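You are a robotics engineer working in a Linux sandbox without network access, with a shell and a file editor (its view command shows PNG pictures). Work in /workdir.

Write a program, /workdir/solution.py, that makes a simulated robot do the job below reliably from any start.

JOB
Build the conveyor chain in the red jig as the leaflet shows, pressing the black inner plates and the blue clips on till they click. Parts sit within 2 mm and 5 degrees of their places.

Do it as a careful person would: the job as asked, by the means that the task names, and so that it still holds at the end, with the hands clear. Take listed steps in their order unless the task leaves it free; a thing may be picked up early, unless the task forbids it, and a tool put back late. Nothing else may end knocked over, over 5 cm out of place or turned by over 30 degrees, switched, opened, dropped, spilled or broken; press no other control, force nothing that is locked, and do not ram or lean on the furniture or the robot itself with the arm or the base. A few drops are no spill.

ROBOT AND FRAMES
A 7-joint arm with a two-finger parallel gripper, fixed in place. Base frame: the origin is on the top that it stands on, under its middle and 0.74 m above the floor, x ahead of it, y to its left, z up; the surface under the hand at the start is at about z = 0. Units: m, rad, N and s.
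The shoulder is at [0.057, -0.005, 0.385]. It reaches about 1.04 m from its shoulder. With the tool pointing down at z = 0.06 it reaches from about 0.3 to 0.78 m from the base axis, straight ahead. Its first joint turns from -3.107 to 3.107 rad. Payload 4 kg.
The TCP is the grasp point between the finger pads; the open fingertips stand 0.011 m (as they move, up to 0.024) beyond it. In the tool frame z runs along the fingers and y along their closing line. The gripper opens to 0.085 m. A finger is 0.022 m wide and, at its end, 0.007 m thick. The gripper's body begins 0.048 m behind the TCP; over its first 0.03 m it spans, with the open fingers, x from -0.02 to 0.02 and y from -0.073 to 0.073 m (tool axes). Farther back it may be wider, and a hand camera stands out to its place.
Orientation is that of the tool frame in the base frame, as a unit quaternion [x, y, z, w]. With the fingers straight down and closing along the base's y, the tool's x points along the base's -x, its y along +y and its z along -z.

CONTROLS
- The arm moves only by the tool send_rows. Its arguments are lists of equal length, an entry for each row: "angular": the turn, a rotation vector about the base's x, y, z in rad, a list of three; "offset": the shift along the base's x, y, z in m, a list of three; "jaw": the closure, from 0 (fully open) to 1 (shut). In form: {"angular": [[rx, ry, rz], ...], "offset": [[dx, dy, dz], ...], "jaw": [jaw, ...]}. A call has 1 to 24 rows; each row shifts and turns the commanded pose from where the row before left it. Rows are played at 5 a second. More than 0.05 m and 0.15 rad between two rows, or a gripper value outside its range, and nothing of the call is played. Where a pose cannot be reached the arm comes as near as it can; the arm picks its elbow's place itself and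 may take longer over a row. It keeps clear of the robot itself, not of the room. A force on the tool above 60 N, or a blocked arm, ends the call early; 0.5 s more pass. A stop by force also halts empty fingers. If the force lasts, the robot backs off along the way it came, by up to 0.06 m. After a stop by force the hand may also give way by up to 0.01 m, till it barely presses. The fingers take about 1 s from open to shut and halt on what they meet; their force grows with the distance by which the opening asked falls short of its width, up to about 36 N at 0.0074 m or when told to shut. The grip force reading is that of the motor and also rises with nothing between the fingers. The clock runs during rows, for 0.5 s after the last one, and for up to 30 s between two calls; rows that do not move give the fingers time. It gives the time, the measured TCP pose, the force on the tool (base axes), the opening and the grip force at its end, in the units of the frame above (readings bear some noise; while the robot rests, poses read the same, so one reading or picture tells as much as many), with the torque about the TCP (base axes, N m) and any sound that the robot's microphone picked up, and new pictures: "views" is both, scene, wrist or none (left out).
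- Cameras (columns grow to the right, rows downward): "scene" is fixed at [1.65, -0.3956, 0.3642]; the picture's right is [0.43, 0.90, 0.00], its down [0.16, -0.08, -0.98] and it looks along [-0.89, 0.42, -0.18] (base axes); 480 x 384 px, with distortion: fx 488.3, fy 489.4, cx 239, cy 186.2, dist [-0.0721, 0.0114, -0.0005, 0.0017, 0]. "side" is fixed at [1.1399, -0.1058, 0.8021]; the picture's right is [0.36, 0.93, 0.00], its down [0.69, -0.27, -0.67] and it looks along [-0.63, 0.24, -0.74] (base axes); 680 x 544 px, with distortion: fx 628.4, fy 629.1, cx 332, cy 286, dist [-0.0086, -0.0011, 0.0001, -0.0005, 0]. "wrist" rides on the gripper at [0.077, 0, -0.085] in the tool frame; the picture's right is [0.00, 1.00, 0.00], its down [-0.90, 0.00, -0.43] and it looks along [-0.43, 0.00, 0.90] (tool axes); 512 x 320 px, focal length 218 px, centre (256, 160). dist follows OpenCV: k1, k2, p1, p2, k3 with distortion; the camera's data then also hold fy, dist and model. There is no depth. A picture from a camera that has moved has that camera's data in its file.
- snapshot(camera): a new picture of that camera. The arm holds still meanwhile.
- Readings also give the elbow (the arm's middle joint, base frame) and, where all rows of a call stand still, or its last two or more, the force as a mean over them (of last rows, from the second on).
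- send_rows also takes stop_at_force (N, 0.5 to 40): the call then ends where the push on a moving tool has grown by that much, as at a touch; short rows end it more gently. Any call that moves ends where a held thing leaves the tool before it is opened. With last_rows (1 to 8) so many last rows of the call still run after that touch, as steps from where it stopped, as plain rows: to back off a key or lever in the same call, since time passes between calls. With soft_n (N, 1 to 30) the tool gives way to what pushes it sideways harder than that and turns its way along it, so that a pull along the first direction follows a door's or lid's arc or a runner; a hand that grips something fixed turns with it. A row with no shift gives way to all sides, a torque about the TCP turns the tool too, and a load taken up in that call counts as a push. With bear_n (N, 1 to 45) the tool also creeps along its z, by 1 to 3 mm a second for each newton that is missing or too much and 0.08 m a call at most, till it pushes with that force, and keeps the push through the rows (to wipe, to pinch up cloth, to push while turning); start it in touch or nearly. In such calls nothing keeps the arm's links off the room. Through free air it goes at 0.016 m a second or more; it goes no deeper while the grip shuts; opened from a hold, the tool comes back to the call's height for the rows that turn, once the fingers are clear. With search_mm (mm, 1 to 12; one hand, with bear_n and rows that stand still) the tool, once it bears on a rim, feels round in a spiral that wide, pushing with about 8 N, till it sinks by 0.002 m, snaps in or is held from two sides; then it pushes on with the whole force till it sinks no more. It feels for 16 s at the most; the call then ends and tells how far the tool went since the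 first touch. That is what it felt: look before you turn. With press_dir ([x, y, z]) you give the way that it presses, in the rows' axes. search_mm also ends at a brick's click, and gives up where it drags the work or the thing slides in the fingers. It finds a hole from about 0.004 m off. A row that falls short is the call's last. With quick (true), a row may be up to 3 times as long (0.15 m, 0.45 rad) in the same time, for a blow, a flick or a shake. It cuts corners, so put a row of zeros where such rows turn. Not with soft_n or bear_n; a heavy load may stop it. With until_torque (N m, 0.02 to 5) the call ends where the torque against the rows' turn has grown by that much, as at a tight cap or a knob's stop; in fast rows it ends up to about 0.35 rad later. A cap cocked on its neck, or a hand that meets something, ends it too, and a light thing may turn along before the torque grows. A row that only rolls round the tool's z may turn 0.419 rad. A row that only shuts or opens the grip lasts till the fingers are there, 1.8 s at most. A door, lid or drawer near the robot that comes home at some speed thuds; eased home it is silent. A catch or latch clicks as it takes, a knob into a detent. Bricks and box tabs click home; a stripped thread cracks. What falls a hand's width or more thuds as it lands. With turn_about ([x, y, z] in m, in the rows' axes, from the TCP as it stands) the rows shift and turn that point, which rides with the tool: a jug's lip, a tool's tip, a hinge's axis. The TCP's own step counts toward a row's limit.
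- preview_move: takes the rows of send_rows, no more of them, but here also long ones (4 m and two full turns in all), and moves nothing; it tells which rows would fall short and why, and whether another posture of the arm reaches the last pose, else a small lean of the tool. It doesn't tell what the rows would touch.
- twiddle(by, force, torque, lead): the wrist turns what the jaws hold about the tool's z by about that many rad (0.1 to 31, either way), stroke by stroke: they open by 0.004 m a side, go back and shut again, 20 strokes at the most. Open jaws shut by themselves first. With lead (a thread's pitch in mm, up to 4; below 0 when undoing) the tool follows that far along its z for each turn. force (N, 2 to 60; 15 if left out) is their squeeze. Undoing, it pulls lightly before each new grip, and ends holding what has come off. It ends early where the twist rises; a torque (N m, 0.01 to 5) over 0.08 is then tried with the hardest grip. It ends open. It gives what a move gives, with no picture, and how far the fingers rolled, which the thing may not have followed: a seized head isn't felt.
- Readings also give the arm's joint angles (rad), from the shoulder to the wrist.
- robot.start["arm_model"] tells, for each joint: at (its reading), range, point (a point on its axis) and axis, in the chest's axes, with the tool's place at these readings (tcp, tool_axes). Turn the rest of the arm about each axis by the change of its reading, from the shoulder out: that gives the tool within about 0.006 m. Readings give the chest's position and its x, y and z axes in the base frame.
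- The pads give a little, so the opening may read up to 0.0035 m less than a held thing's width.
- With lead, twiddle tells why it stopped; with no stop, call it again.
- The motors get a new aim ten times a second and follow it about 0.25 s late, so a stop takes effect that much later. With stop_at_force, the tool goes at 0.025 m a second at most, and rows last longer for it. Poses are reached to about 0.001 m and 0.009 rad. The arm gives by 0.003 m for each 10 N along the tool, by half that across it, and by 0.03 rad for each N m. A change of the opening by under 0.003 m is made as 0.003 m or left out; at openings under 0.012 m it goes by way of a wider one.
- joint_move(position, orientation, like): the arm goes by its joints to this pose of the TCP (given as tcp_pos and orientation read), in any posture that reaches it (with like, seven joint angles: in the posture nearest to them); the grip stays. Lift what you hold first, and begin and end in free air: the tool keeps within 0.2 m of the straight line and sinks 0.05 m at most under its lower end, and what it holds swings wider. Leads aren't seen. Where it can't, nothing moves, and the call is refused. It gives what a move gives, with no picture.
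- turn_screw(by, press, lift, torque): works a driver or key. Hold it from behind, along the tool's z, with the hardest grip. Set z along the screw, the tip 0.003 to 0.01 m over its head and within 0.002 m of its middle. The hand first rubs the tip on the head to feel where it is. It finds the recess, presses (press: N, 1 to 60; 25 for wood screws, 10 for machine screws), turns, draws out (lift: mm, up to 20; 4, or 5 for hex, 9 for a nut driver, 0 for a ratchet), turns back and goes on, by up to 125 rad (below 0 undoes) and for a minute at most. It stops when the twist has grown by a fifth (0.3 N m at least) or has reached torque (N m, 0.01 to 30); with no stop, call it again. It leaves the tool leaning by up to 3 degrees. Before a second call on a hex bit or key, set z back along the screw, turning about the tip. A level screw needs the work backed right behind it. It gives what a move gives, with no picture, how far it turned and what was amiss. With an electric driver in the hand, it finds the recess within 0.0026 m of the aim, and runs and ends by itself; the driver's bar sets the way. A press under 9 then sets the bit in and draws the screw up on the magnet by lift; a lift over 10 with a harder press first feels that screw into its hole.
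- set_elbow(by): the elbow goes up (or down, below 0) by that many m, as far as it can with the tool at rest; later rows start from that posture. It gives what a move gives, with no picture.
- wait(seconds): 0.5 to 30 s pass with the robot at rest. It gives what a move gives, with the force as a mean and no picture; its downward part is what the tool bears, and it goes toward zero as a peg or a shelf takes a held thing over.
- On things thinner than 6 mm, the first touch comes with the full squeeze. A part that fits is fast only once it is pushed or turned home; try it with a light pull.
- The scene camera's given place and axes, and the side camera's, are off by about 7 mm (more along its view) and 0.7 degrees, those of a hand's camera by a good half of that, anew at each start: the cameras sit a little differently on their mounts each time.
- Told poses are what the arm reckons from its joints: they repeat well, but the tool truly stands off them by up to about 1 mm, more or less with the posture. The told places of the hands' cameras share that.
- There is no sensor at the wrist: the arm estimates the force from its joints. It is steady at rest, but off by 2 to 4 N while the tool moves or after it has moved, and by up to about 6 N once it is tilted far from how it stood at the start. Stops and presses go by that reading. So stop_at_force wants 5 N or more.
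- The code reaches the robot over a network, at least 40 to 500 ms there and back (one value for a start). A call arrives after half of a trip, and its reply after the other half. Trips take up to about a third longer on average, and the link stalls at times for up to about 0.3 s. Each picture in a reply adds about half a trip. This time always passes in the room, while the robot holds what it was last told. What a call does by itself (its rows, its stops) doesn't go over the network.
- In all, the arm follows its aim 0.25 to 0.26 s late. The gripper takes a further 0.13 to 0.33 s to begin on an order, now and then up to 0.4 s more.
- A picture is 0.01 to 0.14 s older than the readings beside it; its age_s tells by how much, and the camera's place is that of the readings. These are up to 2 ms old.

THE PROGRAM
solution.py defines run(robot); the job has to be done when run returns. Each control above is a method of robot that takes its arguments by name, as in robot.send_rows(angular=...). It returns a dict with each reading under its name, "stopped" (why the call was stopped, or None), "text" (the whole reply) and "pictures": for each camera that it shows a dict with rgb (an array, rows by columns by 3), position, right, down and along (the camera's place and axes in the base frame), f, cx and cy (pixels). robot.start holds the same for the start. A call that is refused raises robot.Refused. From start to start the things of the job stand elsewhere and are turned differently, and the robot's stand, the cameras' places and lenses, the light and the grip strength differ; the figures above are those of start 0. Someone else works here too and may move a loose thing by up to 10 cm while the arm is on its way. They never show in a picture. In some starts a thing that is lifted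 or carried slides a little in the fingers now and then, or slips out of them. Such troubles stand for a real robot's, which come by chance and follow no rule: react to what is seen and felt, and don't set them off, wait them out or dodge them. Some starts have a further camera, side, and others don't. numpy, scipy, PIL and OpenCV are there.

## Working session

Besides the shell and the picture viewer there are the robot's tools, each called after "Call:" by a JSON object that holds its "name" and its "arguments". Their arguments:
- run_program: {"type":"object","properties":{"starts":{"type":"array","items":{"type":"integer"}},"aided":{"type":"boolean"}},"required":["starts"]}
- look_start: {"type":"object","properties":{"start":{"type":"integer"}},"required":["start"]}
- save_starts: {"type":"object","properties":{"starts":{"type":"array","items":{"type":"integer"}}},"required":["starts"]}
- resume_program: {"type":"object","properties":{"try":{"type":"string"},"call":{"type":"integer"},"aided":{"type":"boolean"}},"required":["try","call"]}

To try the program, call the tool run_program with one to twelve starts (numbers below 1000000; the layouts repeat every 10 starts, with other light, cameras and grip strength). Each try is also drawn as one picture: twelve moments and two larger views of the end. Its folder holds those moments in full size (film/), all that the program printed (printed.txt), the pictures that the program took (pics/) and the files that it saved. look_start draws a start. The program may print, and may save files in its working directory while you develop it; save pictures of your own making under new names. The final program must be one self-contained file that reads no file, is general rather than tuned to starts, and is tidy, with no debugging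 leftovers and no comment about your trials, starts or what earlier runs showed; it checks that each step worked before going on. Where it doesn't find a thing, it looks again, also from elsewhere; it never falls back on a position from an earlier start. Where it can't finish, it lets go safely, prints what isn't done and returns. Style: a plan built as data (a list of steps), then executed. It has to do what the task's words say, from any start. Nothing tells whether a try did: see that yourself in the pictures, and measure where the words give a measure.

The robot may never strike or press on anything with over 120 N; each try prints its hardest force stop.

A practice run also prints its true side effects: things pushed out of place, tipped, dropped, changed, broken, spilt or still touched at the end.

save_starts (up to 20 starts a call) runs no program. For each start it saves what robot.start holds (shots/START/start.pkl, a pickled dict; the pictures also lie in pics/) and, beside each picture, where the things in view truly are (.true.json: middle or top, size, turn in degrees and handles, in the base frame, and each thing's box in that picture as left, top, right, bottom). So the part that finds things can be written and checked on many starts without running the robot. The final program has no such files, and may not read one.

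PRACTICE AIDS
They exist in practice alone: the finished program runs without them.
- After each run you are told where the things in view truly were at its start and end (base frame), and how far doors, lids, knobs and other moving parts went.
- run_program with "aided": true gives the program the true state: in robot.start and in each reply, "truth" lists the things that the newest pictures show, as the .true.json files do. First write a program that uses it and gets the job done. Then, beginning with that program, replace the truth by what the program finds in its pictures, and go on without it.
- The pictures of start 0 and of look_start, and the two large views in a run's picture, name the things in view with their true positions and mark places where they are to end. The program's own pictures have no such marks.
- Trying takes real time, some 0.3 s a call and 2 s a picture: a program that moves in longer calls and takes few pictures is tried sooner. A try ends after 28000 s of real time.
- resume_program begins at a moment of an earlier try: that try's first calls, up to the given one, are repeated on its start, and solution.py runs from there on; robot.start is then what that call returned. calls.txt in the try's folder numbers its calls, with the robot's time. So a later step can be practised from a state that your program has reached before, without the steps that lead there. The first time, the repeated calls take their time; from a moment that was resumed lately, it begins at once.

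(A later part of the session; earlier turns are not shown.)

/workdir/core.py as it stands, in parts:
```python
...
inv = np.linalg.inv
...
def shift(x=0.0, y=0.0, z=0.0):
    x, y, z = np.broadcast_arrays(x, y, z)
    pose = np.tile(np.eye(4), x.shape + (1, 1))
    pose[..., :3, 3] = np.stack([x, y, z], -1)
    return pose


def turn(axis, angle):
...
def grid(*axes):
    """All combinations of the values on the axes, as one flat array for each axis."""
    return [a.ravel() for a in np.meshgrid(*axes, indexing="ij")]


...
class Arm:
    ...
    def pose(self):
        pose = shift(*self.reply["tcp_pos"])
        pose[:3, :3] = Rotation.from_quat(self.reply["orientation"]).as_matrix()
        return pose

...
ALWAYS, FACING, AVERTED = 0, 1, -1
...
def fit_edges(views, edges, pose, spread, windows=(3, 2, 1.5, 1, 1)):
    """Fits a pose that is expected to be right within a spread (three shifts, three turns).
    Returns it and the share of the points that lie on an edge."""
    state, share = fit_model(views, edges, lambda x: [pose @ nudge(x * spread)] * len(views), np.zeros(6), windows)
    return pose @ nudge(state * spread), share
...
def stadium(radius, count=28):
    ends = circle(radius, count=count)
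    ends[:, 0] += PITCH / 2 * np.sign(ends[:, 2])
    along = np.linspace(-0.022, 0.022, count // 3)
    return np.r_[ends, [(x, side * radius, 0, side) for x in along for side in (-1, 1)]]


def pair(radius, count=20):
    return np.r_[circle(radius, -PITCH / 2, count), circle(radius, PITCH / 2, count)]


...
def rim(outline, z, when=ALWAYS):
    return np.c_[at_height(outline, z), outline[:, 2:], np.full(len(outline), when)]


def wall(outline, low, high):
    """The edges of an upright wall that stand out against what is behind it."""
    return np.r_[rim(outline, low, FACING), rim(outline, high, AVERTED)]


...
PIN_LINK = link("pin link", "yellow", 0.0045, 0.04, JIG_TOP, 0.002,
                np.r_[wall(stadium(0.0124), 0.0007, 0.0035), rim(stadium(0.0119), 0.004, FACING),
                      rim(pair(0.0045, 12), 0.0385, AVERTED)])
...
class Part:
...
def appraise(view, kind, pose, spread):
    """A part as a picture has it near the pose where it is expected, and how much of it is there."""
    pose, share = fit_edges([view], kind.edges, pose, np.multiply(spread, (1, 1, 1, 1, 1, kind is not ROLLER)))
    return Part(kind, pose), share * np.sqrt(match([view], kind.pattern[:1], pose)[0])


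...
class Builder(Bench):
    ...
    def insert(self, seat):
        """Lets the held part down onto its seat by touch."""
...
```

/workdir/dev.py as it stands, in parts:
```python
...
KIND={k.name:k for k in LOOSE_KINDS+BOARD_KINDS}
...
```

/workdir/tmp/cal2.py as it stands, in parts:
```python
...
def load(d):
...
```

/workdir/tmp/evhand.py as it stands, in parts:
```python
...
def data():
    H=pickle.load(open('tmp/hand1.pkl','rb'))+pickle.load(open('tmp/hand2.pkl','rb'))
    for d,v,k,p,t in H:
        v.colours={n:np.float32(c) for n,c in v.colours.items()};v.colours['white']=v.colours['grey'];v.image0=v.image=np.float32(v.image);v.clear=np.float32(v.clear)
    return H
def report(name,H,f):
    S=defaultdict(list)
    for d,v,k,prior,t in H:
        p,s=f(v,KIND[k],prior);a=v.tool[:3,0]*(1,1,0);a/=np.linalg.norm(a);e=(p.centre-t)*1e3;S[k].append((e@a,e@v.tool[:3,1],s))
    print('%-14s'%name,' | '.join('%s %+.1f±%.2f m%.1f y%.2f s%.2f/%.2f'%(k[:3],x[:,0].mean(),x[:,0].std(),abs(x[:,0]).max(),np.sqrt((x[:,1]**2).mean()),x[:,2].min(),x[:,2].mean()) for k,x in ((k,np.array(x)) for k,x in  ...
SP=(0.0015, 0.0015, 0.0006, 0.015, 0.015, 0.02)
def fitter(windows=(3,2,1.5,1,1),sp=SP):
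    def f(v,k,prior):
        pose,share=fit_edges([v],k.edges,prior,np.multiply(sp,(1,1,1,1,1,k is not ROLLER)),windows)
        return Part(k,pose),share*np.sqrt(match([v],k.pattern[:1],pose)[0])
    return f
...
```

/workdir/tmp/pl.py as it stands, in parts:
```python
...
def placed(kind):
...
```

View /workdir/tmp/a.png

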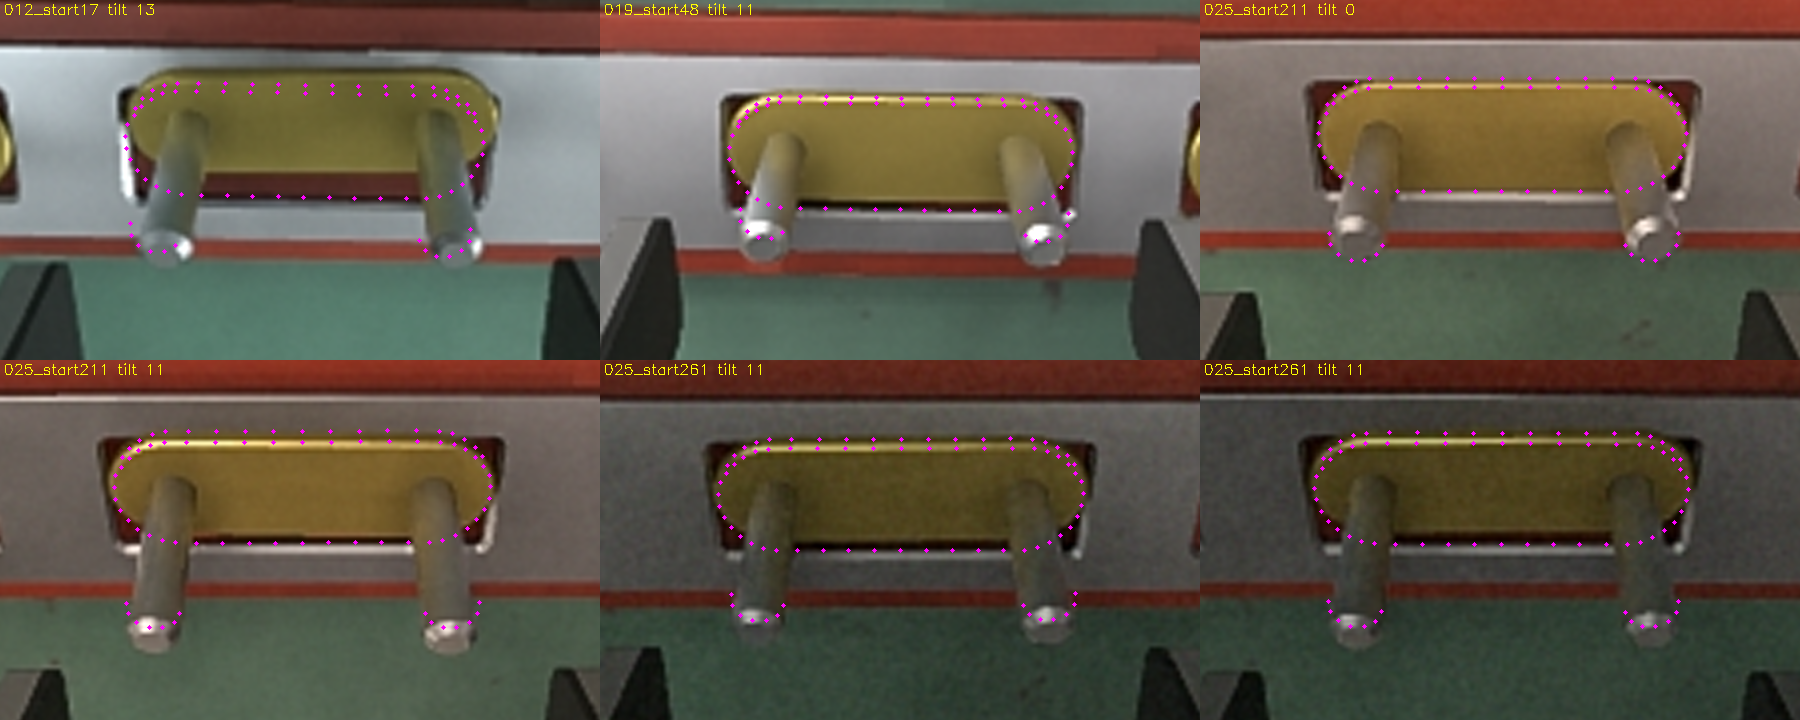

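```bash
cd /workdir && export OMP_NUM_THREADS=1 && for d in runs/012_start17 runs/019_start48 runs/025_start211 runs/025_start261 runs/025_start213; do echo $d; awk '/fit the pin/{p=1} /fit the bush link at \+100/{p=0} p' $d/trace.txt | grep -v grasp | cut -c1-190 | head -24; done
```

```text
runs/012_start17
 20    44 fit the pin link at -50 mm
 28    63    inhand kind=pin link d=[-0.4, 0.3, -0.1, -3.3, -2.2, 3.9]
 30    70    touch miss=[0.2, 0.9, 0.2, 3.3, 2.2, 1.1]
 33    74    placed d=[-0.1, 0.4, -0.3, -0.0, 0.0, 0.4] share=0.79 colour=(0.89,1.00) ok=True
 33    74 fit the pin link at +50 mm
 43   105  put aside
 51   126    inhand kind=pin link d=[-0.6, -0.0, 0.0, 3.7, 0.8, -0.8]
 53   132    touch miss=[0.0, -0.7, 4.1, -3.0, 1.6, -0.1]
 54   134    touch2 miss=[-1.5, -1.2, 2.9, -4.4, 0.2, 2.7]
 55   145    search miss=[-2.5, -3.7, 2.0, -1.6, -8.2, 14.0] text=stopped in row 2: it sank and bears again, or is held from two sides; the commanded pose is now the measured one
 58   149    placed d=[1.0, 1.0, -0.1, 0.0, 0.0, -8.2] share=0.50 colour=(0.71,1.00) ok=True
 58   149 fit the bush link at -100 mm
 67   170    inhand kind=bush link d=[0.8, -2.0, 0.1, 8.1, 3.6, 2.8]
 69   177    touch miss=[0.7, -0.6, 1.0, -0.4, -5.5, 0.7]
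 72   182    placed d=[-0.2, 1.8, 0.2, -0.0, 0.0, -9.4] share=0.67 colour=(0.98,1.00) ok=True
 72   182 fit the bush link at +0 mm
 80   202    inhand kind=bush link d=[-0.5, -0.9, 0.0, -0.9, -2.2, -1.2]
 82   206    touch miss=[-1.2, 0.5, 32.7, -3.5, 6.3, 1.2]
 83   208    touch2 miss=[-1.0, 0.5, 32.5, -2.1, 7.7, -1.6]
 84   217    search miss=[-1.7, 1.2, -0.2, 17.6, -6.5, -10.1] text=stopped in row 2: it sank and bears again, or is held from two sides; the commanded pose is now the measured one
 87   221    placed d=[0.7, -0.5, -0.5, 0.0, 0.0, -6.1] share=0.63 colour=(0.98,1.00) ok=True
runs/019_start48
 38    76 fit the pin link at -50 mm
 48   100    inhand kind=pin link best=0 score=0.74 first=0.74 d=[-0.3, -0.2, -0.3, -2.7, -2.7, 5.4]
 50   106    touch miss=[-0.9, -0.0, 0.7, 0.5, -0.4, 0.0]
 53   111    placed d=[-0.2, -0.6, -0.1, -0.0, -0.0, 0.0] score=0.76 ok=True
 53   111 fit the pin link at +50 mm
 64   136    inhand kind=pin link best=18 score=0.74 first=0.54 d=[-0.4, 2.8, -5.9, -1.4, -3.9, -7.2]
 66   143    touch miss=[-0.2, 0.3, -1.6, -3.9, 0.3, 4.9]
 69   147    placed d=[-0.7, -0.1, 0.4, 0.0, -0.0, 2.9] score=0.60 ok=True
 69   147 fit the bush link at -100 mm
 78   170    inhand kind=bush link best=0 score=0.81 first=0.81 d=[-0.2, -0.3, 0.5, -0.5, -1.3, 0.8]
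 80   176    touch miss=[0.0, -0.5, 1.7, 1.3, -0.1, 1.4]
 81   178    touch2 miss=[0.0, -0.6, 1.5, -1.5, -5.7, 0.8]
 84   182    placed d=[-0.2, 0.1, 0.9, 0.0, 0.0, 5.3] score=0.78 ok=True
 84   182 fit the bush link at +0 mm
 93   205    inhand kind=bush link best=0 score=0.72 first=0.72 d=[-0.2, 0.1, 0.3, -0.6, -3.4, -1.4]
 95   208    touch miss=[0.3, -0.1, 37.8, 1.3, -1.9, -4.6]
 96   210    touch2 miss=[-0.5, 0.7, 36.5, 5.5, -9.0, -3.2]
 97   225    search miss=[-0.4, -0.8, -0.1, -7.2, -1.9, -6.0] text=stopped in row 2: it sank and bears again, or is held from two sides; the commanded pose is now the measured one
100   230    placed d=[-0.1, 0.2, 0.4, -0.0, -0.0, -6.6] score=0.65 ok=True
runs/025_start211
 24    56 fit the pin link at -50 mm
 33    80    inhand kind=pin link best=0 score=0.74 first=0.74 d=[-0.6, -0.0, -0.0, -1.1, 1.3, 1.2]
 35    86    touch miss=[-0.4, 0.5, 2.2, -1.6, 2.7, 0.8]
 36    87    touch2 miss=[-0.7, 0.5, -0.0, -1.6, 5.5, 2.3]
 39    93    placed d=[0.2, -0.5, -0.2, -0.0, -0.0, -2.2] score=0.61 ok=True
 39    93 fit the pin link at +50 mm
 49   119    inhand kind=pin link best=9 score=0.68 first=0.44 d=[-0.1, 1.8, -2.6, 1.8, -1.7, 2.7]
 51   126    touch miss=[-0.3, 0.7, 1.4, -5.4, 1.5, -1.7]
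 54   131    placed d=[0.4, -0.6, 0.5, 0.0, -0.0, 2.1] score=0.54 ok=True
 54   131 fit the bush link at -100 mm
 62   152    inhand kind=bush link best=0 score=0.80 first=0.80 d=[0.4, 0.6, 0.6, -0.3, 2.8, -1.2]
 64   159    touch miss=[0.2, -0.4, 2.1, 0.7, 3.5, -2.7]
 65   160    touch2 miss=[0.2, -0.4, 2.0, 0.7, 3.5, -2.7]
 68   165    placed d=[0.1, 0.5, 0.8, -0.0, 0.0, -6.9] score=0.73 ok=True
 68   165 fit the bush link at +0 mm
 76   186    inhand kind=bush link best=0 score=0.75 first=0.75 d=[-0.7, -0.2, 0.6, 7.4, 8.6, -0.7]
 78   190    touch miss=[-0.8, 0.1, 37.6, 0.8, 2.3, -1.5]
 79   192    touch2 miss=[-1.3, 0.4, 35.7, 0.5, 4.9, 0.3]
 80   200    search miss=[-0.1, -1.1, -0.8, -15.0, -1.0, -7.7] text=stopped in row 2: it sank and bears again, or is held from two sides; the commanded pose is now the measured one
 83   205    placed d=[0.2, 0.4, 0.4, -0.0, 0.0, 2.4] score=0.63 ok=True
runs/025_start261
 27    65 fit the pin link at -50 mm
 36    91    inhand kind=pin link best=9 score=0.67 first=0.42 d=[-0.6, 1.3, -2.8, 9.6, 0.3, -0.0]
 38    98    touch miss=[-0.9, -0.5, 1.2, -0.8, 3.6, -1.1]
 41   103    placed d=[0.6, -0.5, 0.4, 0.0, -0.0, -0.2] score=0.59 ok=True
 41   103 fit the pin link at +50 mm
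 54   137    inhand kind=pin link best=9 score=0.70 first=0.41 d=[0.1, 1.3, -2.6, 14.3, -3.2, 0.3]
 56   144    touch miss=[-0.8, 0.5, 1.1, 0.2, -2.0, 1.7]
 59   149    placed d=[0.2, -0.5, 0.0, 0.0, -0.0, 4.7] score=0.49 ok=True
 59   149 fit the bush link at -100 mm
 67   172    inhand kind=bush link best=0 score=0.74 first=0.74 d=[-0.2, 0.4, 0.4, -0.2, 1.6, -3.3]
 69   176    touch miss=[0.2, 0.2, 38.7, 3.2, 0.3, -1.9]
 70   178    touch2 miss=[-0.3, 0.5, 33.1, 1.8, -9.6, -4.7]
 71   186    search miss=[-2.2, 5.3, 11.7, 3.2, 3.2, 3.7] text=stopped in row 2: it sank and bears again, or is held from two sides; the commanded pose is now the measured one
 71   186  ## fit the bush link at -100 mm, attempt 1: the bush link does not go down onto its seat
 74   191    inhand kind=bush link best=0 score=0.55 first=0.55 d=[0.7, 0.8, 0.5, 2.9, -2.4, 0.6]
 76   195    touch miss=[0.5, -0.1, 39.9, -1.0, -0.7, -0.8]
 77   197    touch2 miss=[0.6, 0.0, 38.4, 0.4, -4.9, -0.7]
 78   205    search miss=[-5.7, 1.2, 32.1, 1.8, -14.9, -10.6] text=stopped in row 2: it sank and bears again, or is held from two sides; the commanded pose is now the measured one
 78   205  ## fit the bush link at -100 mm, attempt 2: the bush link does not go down onto its seat
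 83   220  put aside
 94   243    fallen kind=bush link place=[-80.0, -85.0, 12.0] score=0.69 at=[-80.0, -85.7, -0.0] tilt=0.00
103   275    inhand kind=bush link best=0 score=0.77 first=0.77 d=[0.0, 2.1, 0.2, 1.5, -3.1, -0.7]
105   279    touch miss=[-0.1, -0.3, 40.8, 1.4, -2.0, 2.3]
106   280    touch2 miss=[-0.0, -1.6, 37.8, 1.4, -2.0, 2.3]
runs/025_start213
 39    76 fit the pin link at -50 mm
 48    99    inhand kind=pin link best=0 score=0.66 first=0.66 d=[0.6, 1.1, 0.0, -2.7, 2.6, -6.6]
 50   106    touch miss=[-0.3, 0.4, 0.4, 4.3, -4.4, -4.0]
 53   110    placed d=[-0.1, 0.4, 0.1, 0.0, -0.0, -8.4] score=0.69 ok=True
 53   110 fit the pin link at +50 mm
 61   131    inhand kind=pin link best=0 score=0.76 first=0.76 d=[-0.5, 0.9, -0.0, -0.4, -2.6, 10.6]
 63   137    touch miss=[-0.5, 0.5, 3.1, 2.6, 1.8, 1.2]
 64   139    touch2 miss=[-0.6, 0.5, 3.1, 2.6, 1.8, 1.2]
 65   148    search miss=[0.3, 1.2, -1.1, 9.6, -16.6, -1.6] text=stopped in row 2: it sank and bears again, or is held from two sides; the commanded pose is now the measured one
 68   153    placed d=[0.1, -0.2, -0.3, -0.0, -0.0, -2.6] score=0.73 ok=True
 68   153 fit the bush link at -100 mm
 80   182    inhand kind=bush link best=0 score=0.85 first=0.85 d=[-0.5, 0.7, 0.3, 2.2, -0.6, -2.3]
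 82   189    touch miss=[0.2, -0.0, 1.1, 0.7, -0.7, 1.0]
 85   193    placed d=[-0.2, 0.7, -0.1, -0.0, 0.0, -4.6] score=0.66 ok=True
 85   193 fit the bush link at +0 mm
 94   216    inhand kind=bush link best=0 score=0.73 first=0.73 d=[-0.6, -0.2, 0.6, -7.2, -0.6, 1.0]
 96   222    touch miss=[0.3, 0.5, 1.0, -2.1, -0.3, -0.8]
 99   227    placed d=[-0.4, -0.5, 0.4, 0.0, 0.0, -4.1] score=0.65 ok=True
```

```bash
cd /workdir && export OMP_NUM_THREADS=1 && cat > tmp/pl2.py <<'EOF'
import sys;sys.path.insert(0,'/workdir/tmp')
from pl import *
L=placed('pin link');K=PIN_LINK
tips=np.r_[rim(pair(0.0045,24),0.0385,AVERTED),rim(pair(0.003,16),0.04)]
for n,v,seat,t in L:
    out=[]
    for a in (0,.19,-.19):
        p0=seat.pose@shift(0,np.sign(a)*.002,abs(a)*.0125)@turn('x',a)
        p,s=appraise(v,K,p0,(.001,.001,.001,.02*bool(a),0,.02));s2=fit_edges([v],tips,p.pose,(.0005,.0005,.0005,.01,0,0),(1.5,1,1))[1];out.append((s,s2))
    o=np.array(out)
    print(n,t and t['tilt'],' '.join('%.2f/%.2f'%x for x in out),'| %.2f %.2f'%tuple(o[1:].max(0)-o[0]),'<<<' if t and t['tilt']>4 else '')
EOF
python3 tmp/pl2.py
```

```text
012_start10 0 0.78/0.79 0.46/0.15 0.68/0.37 | -0.10 -0.42 
012_start10 0 0.80/0.78 0.46/0.17 0.66/0.34 | -0.14 -0.43 
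012_start11 0 0.67/0.60 0.45/0.05 0.67/0.35 | -0.00 -0.25 
012_start11 0 0.55/0.67 0.40/0.00 0.59/0.45 | 0.04 -0.22 
012_start12 0 0.66/0.61 0.57/0.37 0.44/0.14 | -0.09 -0.25 
012_start12 0 0.67/0.62 0.50/0.37 0.39/0.13 | -0.17 -0.25 
012_start13 0 0.63/0.46 0.55/0.29 0.38/0.03 | -0.08 -0.16 
012_start13 0 0.75/0.78 0.46/0.18 0.66/0.27 | -0.09 -0.51 
012_start14 0 0.66/0.50 0.66/0.40 0.36/0.00 | 0.00 -0.10 
012_start14 0 0.80/0.72 0.71/0.28 0.57/0.23 | -0.10 -0.44 
012_start15 0 0.64/0.57 0.53/0.34 0.40/0.10 | -0.12 -0.23 
012_start15 0 0.80/0.75 0.54/0.19 0.70/0.34 | -0.10 -0.41 
012_start16 0 0.75/0.70 0.50/0.19 0.66/0.28 | -0.09 -0.43 
012_start16 0 0.72/0.72 0.53/0.27 0.41/0.15 | -0.19 -0.46 
012_start17 0 0.73/0.69 0.69/0.33 0.52/0.26 | -0.04 -0.36 
012_start17 13 0.32/0.32 0.41/0.68 0.15/0.33 | 0.09 0.36 <<<
012_start18 0 0.73/0.85 0.42/0.12 0.68/0.35 | -0.05 -0.50 
012_start18 0 0.68/0.51 0.66/0.32 0.52/0.26 | -0.02 -0.19 
012_start19 0 0.77/0.80 0.48/0.20 0.74/0.42 | -0.03 -0.38 
012_start19 0 0.80/0.85 0.57/0.32 0.63/0.39 | -0.17 -0.46 
019_start43 0 0.76/0.77 0.67/0.32 0.46/0.17 | -0.09 -0.44 
019_start43 0 0.77/0.81 0.44/0.10 0.75/0.43 | -0.02 -0.38 
019_start48 0 0.81/0.85 0.50/0.14 0.71/0.44 | -0.10 -0.42 
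019_start48 11 0.62/0.37 0.50/0.31 0.70/0.75 | 0.08 0.39 <<<
025_start211 0 0.70/0.70 0.35/0.00 0.64/0.40 | -0.06 -0.30 
025_start211 11 0.55/0.50 0.60/0.83 0.49/0.35 | 0.05 0.33 <<<
025_start213 0 0.68/0.71 0.61/0.29 0.39/0.15 | -0.08 -0.42 
025_start213 0 0.78/0.81 0.50/0.19 0.74/0.33 | -0.03 -0.48 
025_start215 0 0.74/0.76 0.67/0.47 0.54/0.27 | -0.08 -0.29 
025_start215 0 0.85/0.83 0.52/0.22 0.73/0.44 | -0.11 -0.38 
025_start224 0 0.52/0.40 0.50/0.29 0.37/0.06 | -0.03 -0.11 
025_start224 0 0.69/0.50 0.59/0.28 0.54/0.29 | -0.10 -0.21 
025_start236 0 0.79/0.85 0.50/0.25 0.75/0.34 | -0.05 -0.51 
025_start236 0 0.71/0.73 0.67/0.39 0.53/0.31 | -0.04 -0.35 
025_start249 0 0.76/0.79 0.49/0.22 0.73/0.42 | -0.03 -0.37 
025_start249 0 0.79/0.67 0.55/0.53 0.58/0.35 | -0.21 -0.14 
025_start254 0 0.67/0.76 0.62/0.40 0.46/0.02 | -0.06 -0.36 
025_start254 0 0.70/0.76 0.65/0.32 0.48/0.25 | -0.05 -0.44 
025_start260 0 0.69/0.44 0.40/0.01 0.58/0.23 | -0.11 -0.21 
025_start260 0 0.62/0.40 0.38/0.05 0.59/0.28 | -0.03 -0.12 
025_start261 11 0.65/0.67 0.61/0.69 0.54/0.24 | -0.04 0.02 <<<
025_start261 11 0.56/0.57 0.66/0.80 0.54/0.17 | 0.10 0.22 <<<
025_start262 0 0.66/0.76 0.60/0.40 0.40/0.09 | -0.06 -0.35 
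025_start262 0 0.68/0.85 0.56/0.39 0.43/0.19 | -0.12 -0.46 
025_start297 0 0.63/0.42 0.65/0.27 0.48/0.21 | 0.01 -0.15 
025_start297 0 0.78/0.82 0.49/0.18 0.74/0.43 | -0.04 -0.39 
025_start40 0 0.78/0.78 0.49/0.13 0.66/0.40 | -0.12 -0.38 
025_start40 0 0.75/0.80 0.46/0.17 0.67/0.36 | -0.08 -0.45 
```

```bash
cd /workdir && export OMP_NUM_THREADS=1 && cat > tmp/pl2.py <<'EOF'
import sys;sys.path.insert(0,'/workdir/tmp')
from pl import *
L=placed('pin link');K=PIN_LINK
T={'24+16':np.r_[rim(pair(0.0045,24),0.0385,AVERTED),rim(pair(0.003,16),0.04)],'face':rim(pair(0.003,16),0.04),'24':rim(pair(0.0045,24),0.0385,AVERTED),
 'all':np.r_[rim(pair(0.0045,24),0.0385),rim(pair(0.003,16),0.04)],'2.9':np.r_[rim(pair(0.0045,24),0.0384,AVERTED),rim(pair(0.0029,24),0.04)]}
for name,tips in T.items():
 for sp,w in(((.001,.001,.0005,0,0,0),(2,1.5,1,1)),((.001,.001,.0005,0,0,0),(3,2,1.5,1,1))):
  R=[]
  for n,v,seat,t in L:
    s=[fit_edges([v],tips,seat.pose@shift(0,a*.002,abs(a)*.0024)@turn('x',a*.19),sp,w)[1] for a in(0,1,-1)]
    R.append((max(s[1:])-s[0],t['tilt']>4))
  R=np.array(R);print(name,w,'tilted',np.sort(R[R[:,1]>0,0]).round(2).tolist(),'seated',np.sort(R[R[:,1]==0,0])[-5:].round(2).tolist())
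EOF
python3 tmp/pl2.py; cat > tmp/evhand3.py <<'EOF'
import sys;sys.path.insert(0,'/workdir/tmp')
from evhand import *
H=[h for h in data() if h[2] in('pin link',)];print(len(H))
report('now',H,fitter())
B=np.r_[wall(stadium(0.0124), 0.0007, 0.0035), rim(stadium(0.0119), 0.004, FACING)]
PIN_LINK.edges=np.r_[B,rim(pair(0.0045,24),0.0385,AVERTED),rim(pair(0.003,16),0.04)];report('dense',H,fitter())
PIN_LINK.edges=np.r_[B,rim(pair(0.0045,12),0.0385,AVERTED),rim(pair(0.003,8),0.04)];report('face',H,fitter())
EOF
python3 tmp/evhand3.py
```

```text
24+16 (2, 1.5, 1, 1) tilted [-0.03999999910593033, 0.07000000029802322, 0.25999999046325684, 0.4000000059604645, 0.5] seated [-0.12999999523162842, -0.12999999523162842, -0.11999999731779099, -0.07000000029802322, -0.029999999329447746]
24+16 (3, 2, 1.5, 1, 1) tilted [0.05000000074505806, 0.2800000011920929, 0.36000001430511475, 0.4399999976158142, 0.4699999988079071] seated [-0.14000000059604645, -0.11999999731779099, -0.07999999821186066, -0.05999999865889549, 0.029999999329447746]
face (2, 1.5, 1, 1) tilted [-0.17000000178813934, 0.1899999976158142, 0.3400000035762787, 0.46000000834465027, 0.5799999833106995] seated [-0.14000000059604645, -0.12999999523162842, -0.09000000357627869, -0.03999999910593033, -0.029999999329447746]
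face (3, 2, 1.5, 1, 1) tilted [0.14000000059604645, 0.1599999964237213, 0.33000001311302185, 0.3799999952316284, 0.38999998569488525] seated [-0.14000000059604645, -0.12999999523162842, -0.07000000029802322, -0.05999999865889549, -0.05000000074505806]
24 (2, 1.5, 1, 1) tilted [-0.11999999731779099, -0.019999999552965164, 0.03999999910593033, 0.11999999731779099, 0.27000001072883606] seated [-0.10999999940395355, -0.10000000149011612, -0.09000000357627869, -0.07000000029802322, 0.019999999552965164]
24 (3, 2, 1.5, 1, 1) tilted [-0.11999999731779099, -0.10999999940395355, 0.019999999552965164, 0.17000000178813934, 0.3499999940395355] seated [-0.07999999821186066, -0.07000000029802322, -0.0, 0.029999999329447746, 0.05000000074505806]
all (2, 1.5, 1, 1) tilted [-0.009999999776482582, 0.20999999344348907, 0.27000001072883606, 0.5199999809265137, 0.5600000023841858] seated [-0.23000000417232513, -0.2199999988079071, -0.20000000298023224, -0.20000000298023224, -0.18000000715255737]
all (3, 2, 1.5, 1, 1) tilted [0.20999999344348907, 0.2800000011920929, 0.33000001311302185, 0.4699999988079071, 0.5400000214576721] seated [-0.23999999463558197, -0.23000000417232513, -0.20000000298023224, -0.18000000715255737, -0.17000000178813934]
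2.9 (2, 1.5, 1, 1) tilted [-0.10999999940395355, 0.10999999940395355, 0.30000001192092896, 0.33000001311302185, 0.47999998927116394] seated [-0.1599999964237213, -0.12999999523162842, -0.11999999731779099, -0.10000000149011612, -0.019999999552965164]
2.9 (3, 2, 1.5, 1, 1) tilted [0.09000000357627869, 0.3100000023841858, 0.33000001311302185, 0.4300000071525574, 0.4699999988079071] seated [-0.15000000596046448, -0.10999999940395355, -0.10999999940395355, -0.10000000149011612, -0.03999999910593033]
48
now            pin -0.2±0.51 m1.4 y0.48 s0.41/0.70
dense          pin -0.1±0.48 m1.4 y0.53 s0.46/0.70
face           pin -0.2±0.50 m1.4 y0.47 s0.44/0.70
```

```bash
cd /workdir && export OMP_NUM_THREADS=1 && cat > tmp/evslide.py <<'EOF'
import sys;sys.path.insert(0,'/workdir/tmp')
from evhand import *
H=data();rs=np.random.default_rng(0);part=int(sys.argv[1]);OUT=[]
drop, along, swing = grid(np.arange(0, 0.013, 0.003), (0, -0.005, 0.005), (0, -0.12, 0.12))
for d,v,k,prior,t in H[part::2]:
    K=KIND[k]
    for slid in (0,1):
        hp=inv(v.tool)@prior
        if slid:
            dd,a,w=rs.uniform(0,.008),rs.normal()*.002,rs.normal()*.06;hp=inv(v.tool)@shift(z=dd)@v.tool@shift(a)@turn('y',w)@hp
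        poses=shift(z=-drop)@v.tool@shift(along)@turn('y',swing)@hp
        parts,scores=zip(*[appraise(v,K,p,SP) for p in poses])
        OUT.append((d,k,slid,np.array(scores),np.array([p.centre-t for p in parts]),np.array([p.centre-Part(K,q).centre for p,q in zip(parts,poses)]),np.array([p.centre-Part(K,poses[0]).centre for p in parts])))
pickle.dump(OUT,open('tmp/slide%d.pkl'%part,'wb'))
EOF
time (python3 tmp/evslide.py 0 & python3 tmp/evslide.py 1; wait)
cat > tmp/evslide2.py <<'EOF'
import pickle,numpy as np,sys;sys.path.insert(0,'/workdir')
from core import grid
O=sum((pickle.load(open('tmp/slide%d.pkl'%i,'rb')) for i in(0,1)),[])
drop, along, swing = grid(np.arange(0, 0.013, 0.003), (0, -0.005, 0.005), (0, -0.12, 0.12))
def ev(name,f):
    s=name.ljust(22)
    for slid in(0,1):
        E=[];B=[]
        for d,k,sl,sc,err,dev,tot in O:
            if sl!=slid: continue
            b=np.argmax(sc*f(dev,tot));E.append(err[b]*1e3)
            if b and not slid: B.append('%s:%s'%(d[9:],k[:3]))
        E=np.array(E);lat=np.hypot(*E[:,:2].T);s+=' | lat rms %.2f >1.5:%3d >2:%3d z rms %.2f >2:%3d'%(np.sqrt((lat**2).mean()),(lat>1.5).sum(),(lat>2).sum(),np.sqrt((E[:,2]**2).mean()),(abs(E[:,2])>2).sum())+(' false %d'%len(B) if not slid else '')
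    print(s)
base=lambda a,b,c:np.where(drop,a,1)*np.where(along,b,1)*np.where(swing,c,1)
ev('first only',lambda d,t:np.arange(45)==0)
ev('now',lambda d,t:base(.8,.75,.85))
for a in(.8,.7,.6):
  ev('%.1f'%a,lambda d,t:base(a,.75,.85))
  for w in(.002,.003,.004):
    ev('%.1f dev %.0f'%(a,w*1e3),lambda d,t:base(a,.75,.85)*np.where(np.arange(45),np.exp(-(np.hypot(*d[:,:2].T)/w)**2),1))
EOF
python3 tmp/evslide2.py
```

```text
real	0m54.707s
user	0m46.380s
sys	0m6.066s
Traceback (most recent call last):
  File "/workdir/tmp/evslide2.py", line 3, in <module>
    O=sum((pickle.load(open('tmp/slide%d.pkl'%i,'rb')) for i in(0,1)),[])
  File "/workdir/tmp/evslide2.py", line 3, in <genexpr>
    O=sum((pickle.load(open('tmp/slide%d.pkl'%i,'rb')) for i in(0,1)),[])
                       ~~~~^^^^^^^^^^^^^^^^^^^^^^^^^^
FileNotFoundError: [Errno 2] No such file or directory: 'tmp/slide0.pkl'
```

```bash
cd /workdir && export OMP_NUM_THREADS=1 && free -m | head -2; python3 tmp/evslide.py 0; echo rc $?; python3 tmp/evslide2.py
```

```text
               total        used        free      shared  buff/cache   available
Mem:            3984         344        3584          13         279        3639
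rc 0
first only             | lat rms 0.69 >1.5:  4 >2:  1 z rms 0.55 >2:  0 false 0 | lat rms 2.51 >1.5:213 >2:156 z rms 4.73 >2:275
now                    | lat rms 0.78 >1.5: 11 >2:  7 z rms 0.61 >2:  2 false 8 | lat rms 1.70 >1.5:113 >2: 72 z rms 2.31 >2:125
0.8                    | lat rms 0.78 >1.5: 11 >2:  7 z rms 0.61 >2:  2 false 8 | lat rms 1.70 >1.5:113 >2: 72 z rms 2.31 >2:125
0.8 dev 2              | lat rms 0.69 >1.5:  4 >2:  1 z rms 0.55 >2:  0 false 1 | lat rms 2.07 >1.5:156 >2:111 z rms 2.89 >2:183
0.8 dev 3              | lat rms 0.69 >1.5:  4 >2:  1 z rms 0.55 >2:  0 false 1 | lat rms 1.98 >1.5:146 >2:101 z rms 2.77 >2:171
0.8 dev 4              | lat rms 0.69 >1.5:  4 >2:  1 z rms 0.55 >2:  0 false 1 | lat rms 1.89 >1.5:134 >2: 91 z rms 2.58 >2:156
0.7                    | lat rms 0.71 >1.5:  6 >2:  2 z rms 0.55 >2:  0 false 4 | lat rms 1.88 >1.5:138 >2: 94 z rms 2.69 >2:154
0.7 dev 2              | lat rms 0.69 >1.5:  4 >2:  1 z rms 0.55 >2:  0 false 1 | lat rms 2.15 >1.5:167 >2:121 z rms 3.20 >2:196
0.7 dev 3              | lat rms 0.69 >1.5:  4 >2:  1 z rms 0.55 >2:  0 false 1 | lat rms 2.06 >1.5:157 >2:111 z rms 3.01 >2:186
0.7 dev 4              | lat rms 0.69 >1.5:  4 >2:  1 z rms 0.55 >2:  0 false 1 | lat rms 1.94 >1.5:144 >2:100 z rms 2.80 >2:173
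0.6                    | lat rms 0.71 >1.5:  6 >2:  2 z rms 0.55 >2:  0 false 4 | lat rms 2.29 >1.5:175 >2:136 z rms 3.33 >2:200
0.6 dev 2              | lat rms 0.69 >1.5:  4 >2:  1 z rms 0.55 >2:  0 false 1 | lat rms 2.35 >1.5:183 >2:138 z rms 3.50 >2:221
0.6 dev 3              | lat rms 0.69 >1.5:  4 >2:  1 z rms 0.55 >2:  0 false 1 | lat rms 2.35 >1.5:176 >2:130 z rms 3.49 >2:218
0.6 dev 4              | lat rms 0.69 >1.5:  4 >2:  1 z rms 0.55 >2:  0 false 1 | lat rms 2.31 >1.5:177 >2:132 z rms 3.41 >2:217
```

```bash
cd /workdir && cat tail_exp.py | head -60; grep -n "inner plate" runs/025_start236/trace.txt | cut -c1-200 | head -50; tail -3 runs/025_start236/calls.txt | cut -c1-200; head -3 runs/025_start236/calls.txt | cut -c1-200; du -sh runs; df -h /workdir | tail -1
```

```text
def run(robot):
    b = Builder(robot); b.survey(); arm = b.arm
    out = open('exp.txt', 'w')
    def say(*a): print(*a, file=out, flush=True)
    def trial(part, closing, width, pitch, dz, under, x=0.0):
        g = Grip(shift(x), closing, width, 0.0, 0.002)
        pad = 0.008
        lift = 0.011 * abs(np.sin(pitch)) if closing == ACROSS else 0.0
        tools = part.pose @ shift(x, 0, dz + lift) @ hand(closing + np.array([0, np.pi]), pitch) @ shift(z=-fingertip(width))
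        tool = tools[postures(tools)[1].argmin()]
        arm.opening = min(width + 0.012, OPEN)
        up = shift(z=0.03) @ tool
        if np.linalg.norm(place_of(arm.aim) - place_of(up)) > 0.05 or np.abs(arm.aim[:3, :3] - up[:3, :3]).max() > 0.5: b.go_to(shift(z=0.06) @ tool)
        arm.move(shift(z=0.015) @ tool, rest=3); arm.follow(line(arm.aim, tool, 0.003), rest=2) if dz > -0.0025 else arm.send(np.concatenate([line(arm.aim, tool, 0.003), [tool] * 2]))
        z0 = arm.pose[2, 3]; f0 = arm.reply['ft_force'][2]
        arm.set_fingers(width - under); g1 = arm.gap; f1 = arm.reply['ft_force'][2]; z1 = arm.pose[2, 3]; gf = arm.reply['gripper_force']
        g2 = 0
        if abs(g1 - width) < 0.0009:
            arm.send(np.concatenate([line(arm.aim, shift(z=0.003 - min(dz, 0)) @ arm.aim, 0.002), [shift(z=0.003 - min(dz, 0)) @ arm.aim] * 3]), views='wrist'); g2 = arm.gap
            zt = min((t for t in arm.reply['truth'] if 'clip' in t['name']), key=lambda t: np.linalg.norm(t['centre'] - part.centre))['centre'][2]
            arm.send(np.array([shift(z=-0.002) @ arm.aim] * 2))
        else: zt = 0
        say('%s pitch %.2f dz %.1f (is %.1f) under %.1f: gap %.1f %.1f grip %.0f fz %.0f>%.0f rise %.1f z %.3f' % ('across' if closing == ACROSS else 'length', pitch, dz * 1e3, (z0 - tool[2, 3] + dz) * 1e3, under * 1e3, g1 * 1e3, g2 * 1e3, gf, f0, f1, (z1 - z0) * 1e3, zt))
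        arm.set_fingers(min(width + 0.012, OPEN)); arm.move(shift(z=0.03) @ tool)
        v = b.look(); new, s = appraise(v, CLIP, part.pose, (0.002, 0.002, 0.0001, 0, 0, 0.06))
        if s > 0.4: part.pose = new.pose
    g = b.approach(CLIP, 0.05); part = g.part
    say('rail', part.pose[:3, 3])
    for pitch, under in ((0, 0.002), (0, 0.009), (0.4, 0.002), (-0.4, 0.004)):
        for dz in (0.0008, 0.0002, -0.0004) if pitch == 0 else (0.0006,):
            trial(part, LENGTHWISE, 0.069, pitch, dz, under)
    b.withdraw(); b.pick(CLIP, 0.05); part = b.put_aside(); b.parts.append(part); part = b.look_again(part) or part
    say('table', part.pose[:3, 3])
    for pitch, dz, under in ((0, 0, .002), (0, -.001, .002), (0, -.003, .002), (0, 0, .009), (0, -.002, .009), (0, -.004, .009), (.15, 0, .009), (.3, 0, .009), (.3, .0007, .009), (.3, -.002, .009), (0, -.001, .019)):
        trial(part, ACROSS, 0.019, pitch, dz, under)
    for pitch, dz, under in ((0, 0, .002), (0, -.002, .002), (0, 0, .009), (0, -.002, .009)):
        trial(part, LENGTHWISE, 0.069, pitch, dz, under)
78:287   742 fit the inner plate at -100 mm
80:293   757  ## fit the inner plate at -100 mm, attempt 1: stopped in row 8: the held thing left the tool; the commanded pose is now the measured one
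81:301   776    fallen kind=inner plate place=[-223.3, 38.1, -0.0] score=0.76 at=[-223.6, 37.5, 18.5] tilt=0.00
83:308   800  ## fit the inner plate at -100 mm, attempt 2: stopped in row 13: the held thing left the tool; the commanded pose is now the measured one
84:316   824    fallen kind=inner plate place=[-145.6, 47.8, -0.0] score=0.75 at=[-172.4, 51.0, 5.9] tilt=23.70
86:325   854    inhand kind=inner plate best=0 score=0.89 first=0.89 d=[1.4, 0.1, -0.1, 0.5, -0.3, 3.3]
89:330   864 press the inner plate at -100 mm
92:338   878 fit the inner plate at +0 mm
94:351   907    inhand kind=inner plate best=0 score=0.77 first=0.77 d=[0.9, 0.0, 0.3, -0.5, -3.4, -0.3]
97:356   917 press the inner plate at +0 mm
100:364   930 fit the inner plate at +100 mm
101:364   930  !! approach: no inner plate lies where the fingers can take it
102:364   930  ## fit the inner plate at +100 mm, attempt 1: no inner plate lies where the fingers can take it
104:373   950  ## fit the inner plate at +100 mm, attempt 2: the fingers met something over the inner plate
105:382   972    fallen kind=inner plate place=[-171.9, 50.6, 2.1] score=0.76 at=[-171.8, 51.2, 6.1] tilt=22.90
107:386   990  ## fit the inner plate at +100 mm, attempt 3: the fingers did not close on the inner plate
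108:396  1017    fallen kind=inner plate place=[-171.0, 51.4, 7.9] score=0.72 at=[-170.3, 51.4, 5.6] tilt=23.53
110:400  1034  ## fit the inner plate at +100 mm, attempt 4: the fingers did not close on the inner plate
111:409  1060    fallen kind=inner plate place=[-169.5, 51.4, 7.5] score=0.76 at=[-171.8, 51.2, 5.8] tilt=22.37
113:413  1077  ## fit the inner plate at +100 mm, attempt 5: the fingers did not close on the inner plate
114:423  1104    fallen kind=inner plate place=[-171.0, 51.3, 7.7] score=0.75 at=[-171.4, 50.6, 5.9] tilt=21.47
116:429  1125  ## fit the inner plate at +100 mm, attempt 6: stopped in row 5: the held thing left the tool; the commanded pose is now the measured one
117:438  1148    fallen kind=inner plate place=[-170.9, 52.2, -0.0] score=0.75 at=[-170.6, 46.9, 5.8] tilt=22.60
119:442  1165  ## fit the inner plate at +100 mm, attempt 7: the fingers did not close on the inner plate
120:452  1191    fallen kind=inner plate place=[-169.8, 47.0, 7.6] score=0.73 at=[-170.6, 46.9, 5.9] tilt=21.68
122:456  1209  ## fit the inner plate at +100 mm, attempt 8: the fingers did not close on the inner plate
123:457  1211  ## Not done: fit the inner plate at +100 mm; press the inner plate at +100 mm; fit the outer plate at -50 mm; fit the outer plate at +50 mm; fit the clip at -50 mm; press the clip at -5
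456 1208.6 s send_rows
457 1211.1 s send_rows
458 1214.4 s send_rows
1 1.2 s send_rows
2 9.3 s joint_move
3 10.6 s send_rows
2.6G	runs
/dev/vda        252G  6.9G   75G   9% /
```

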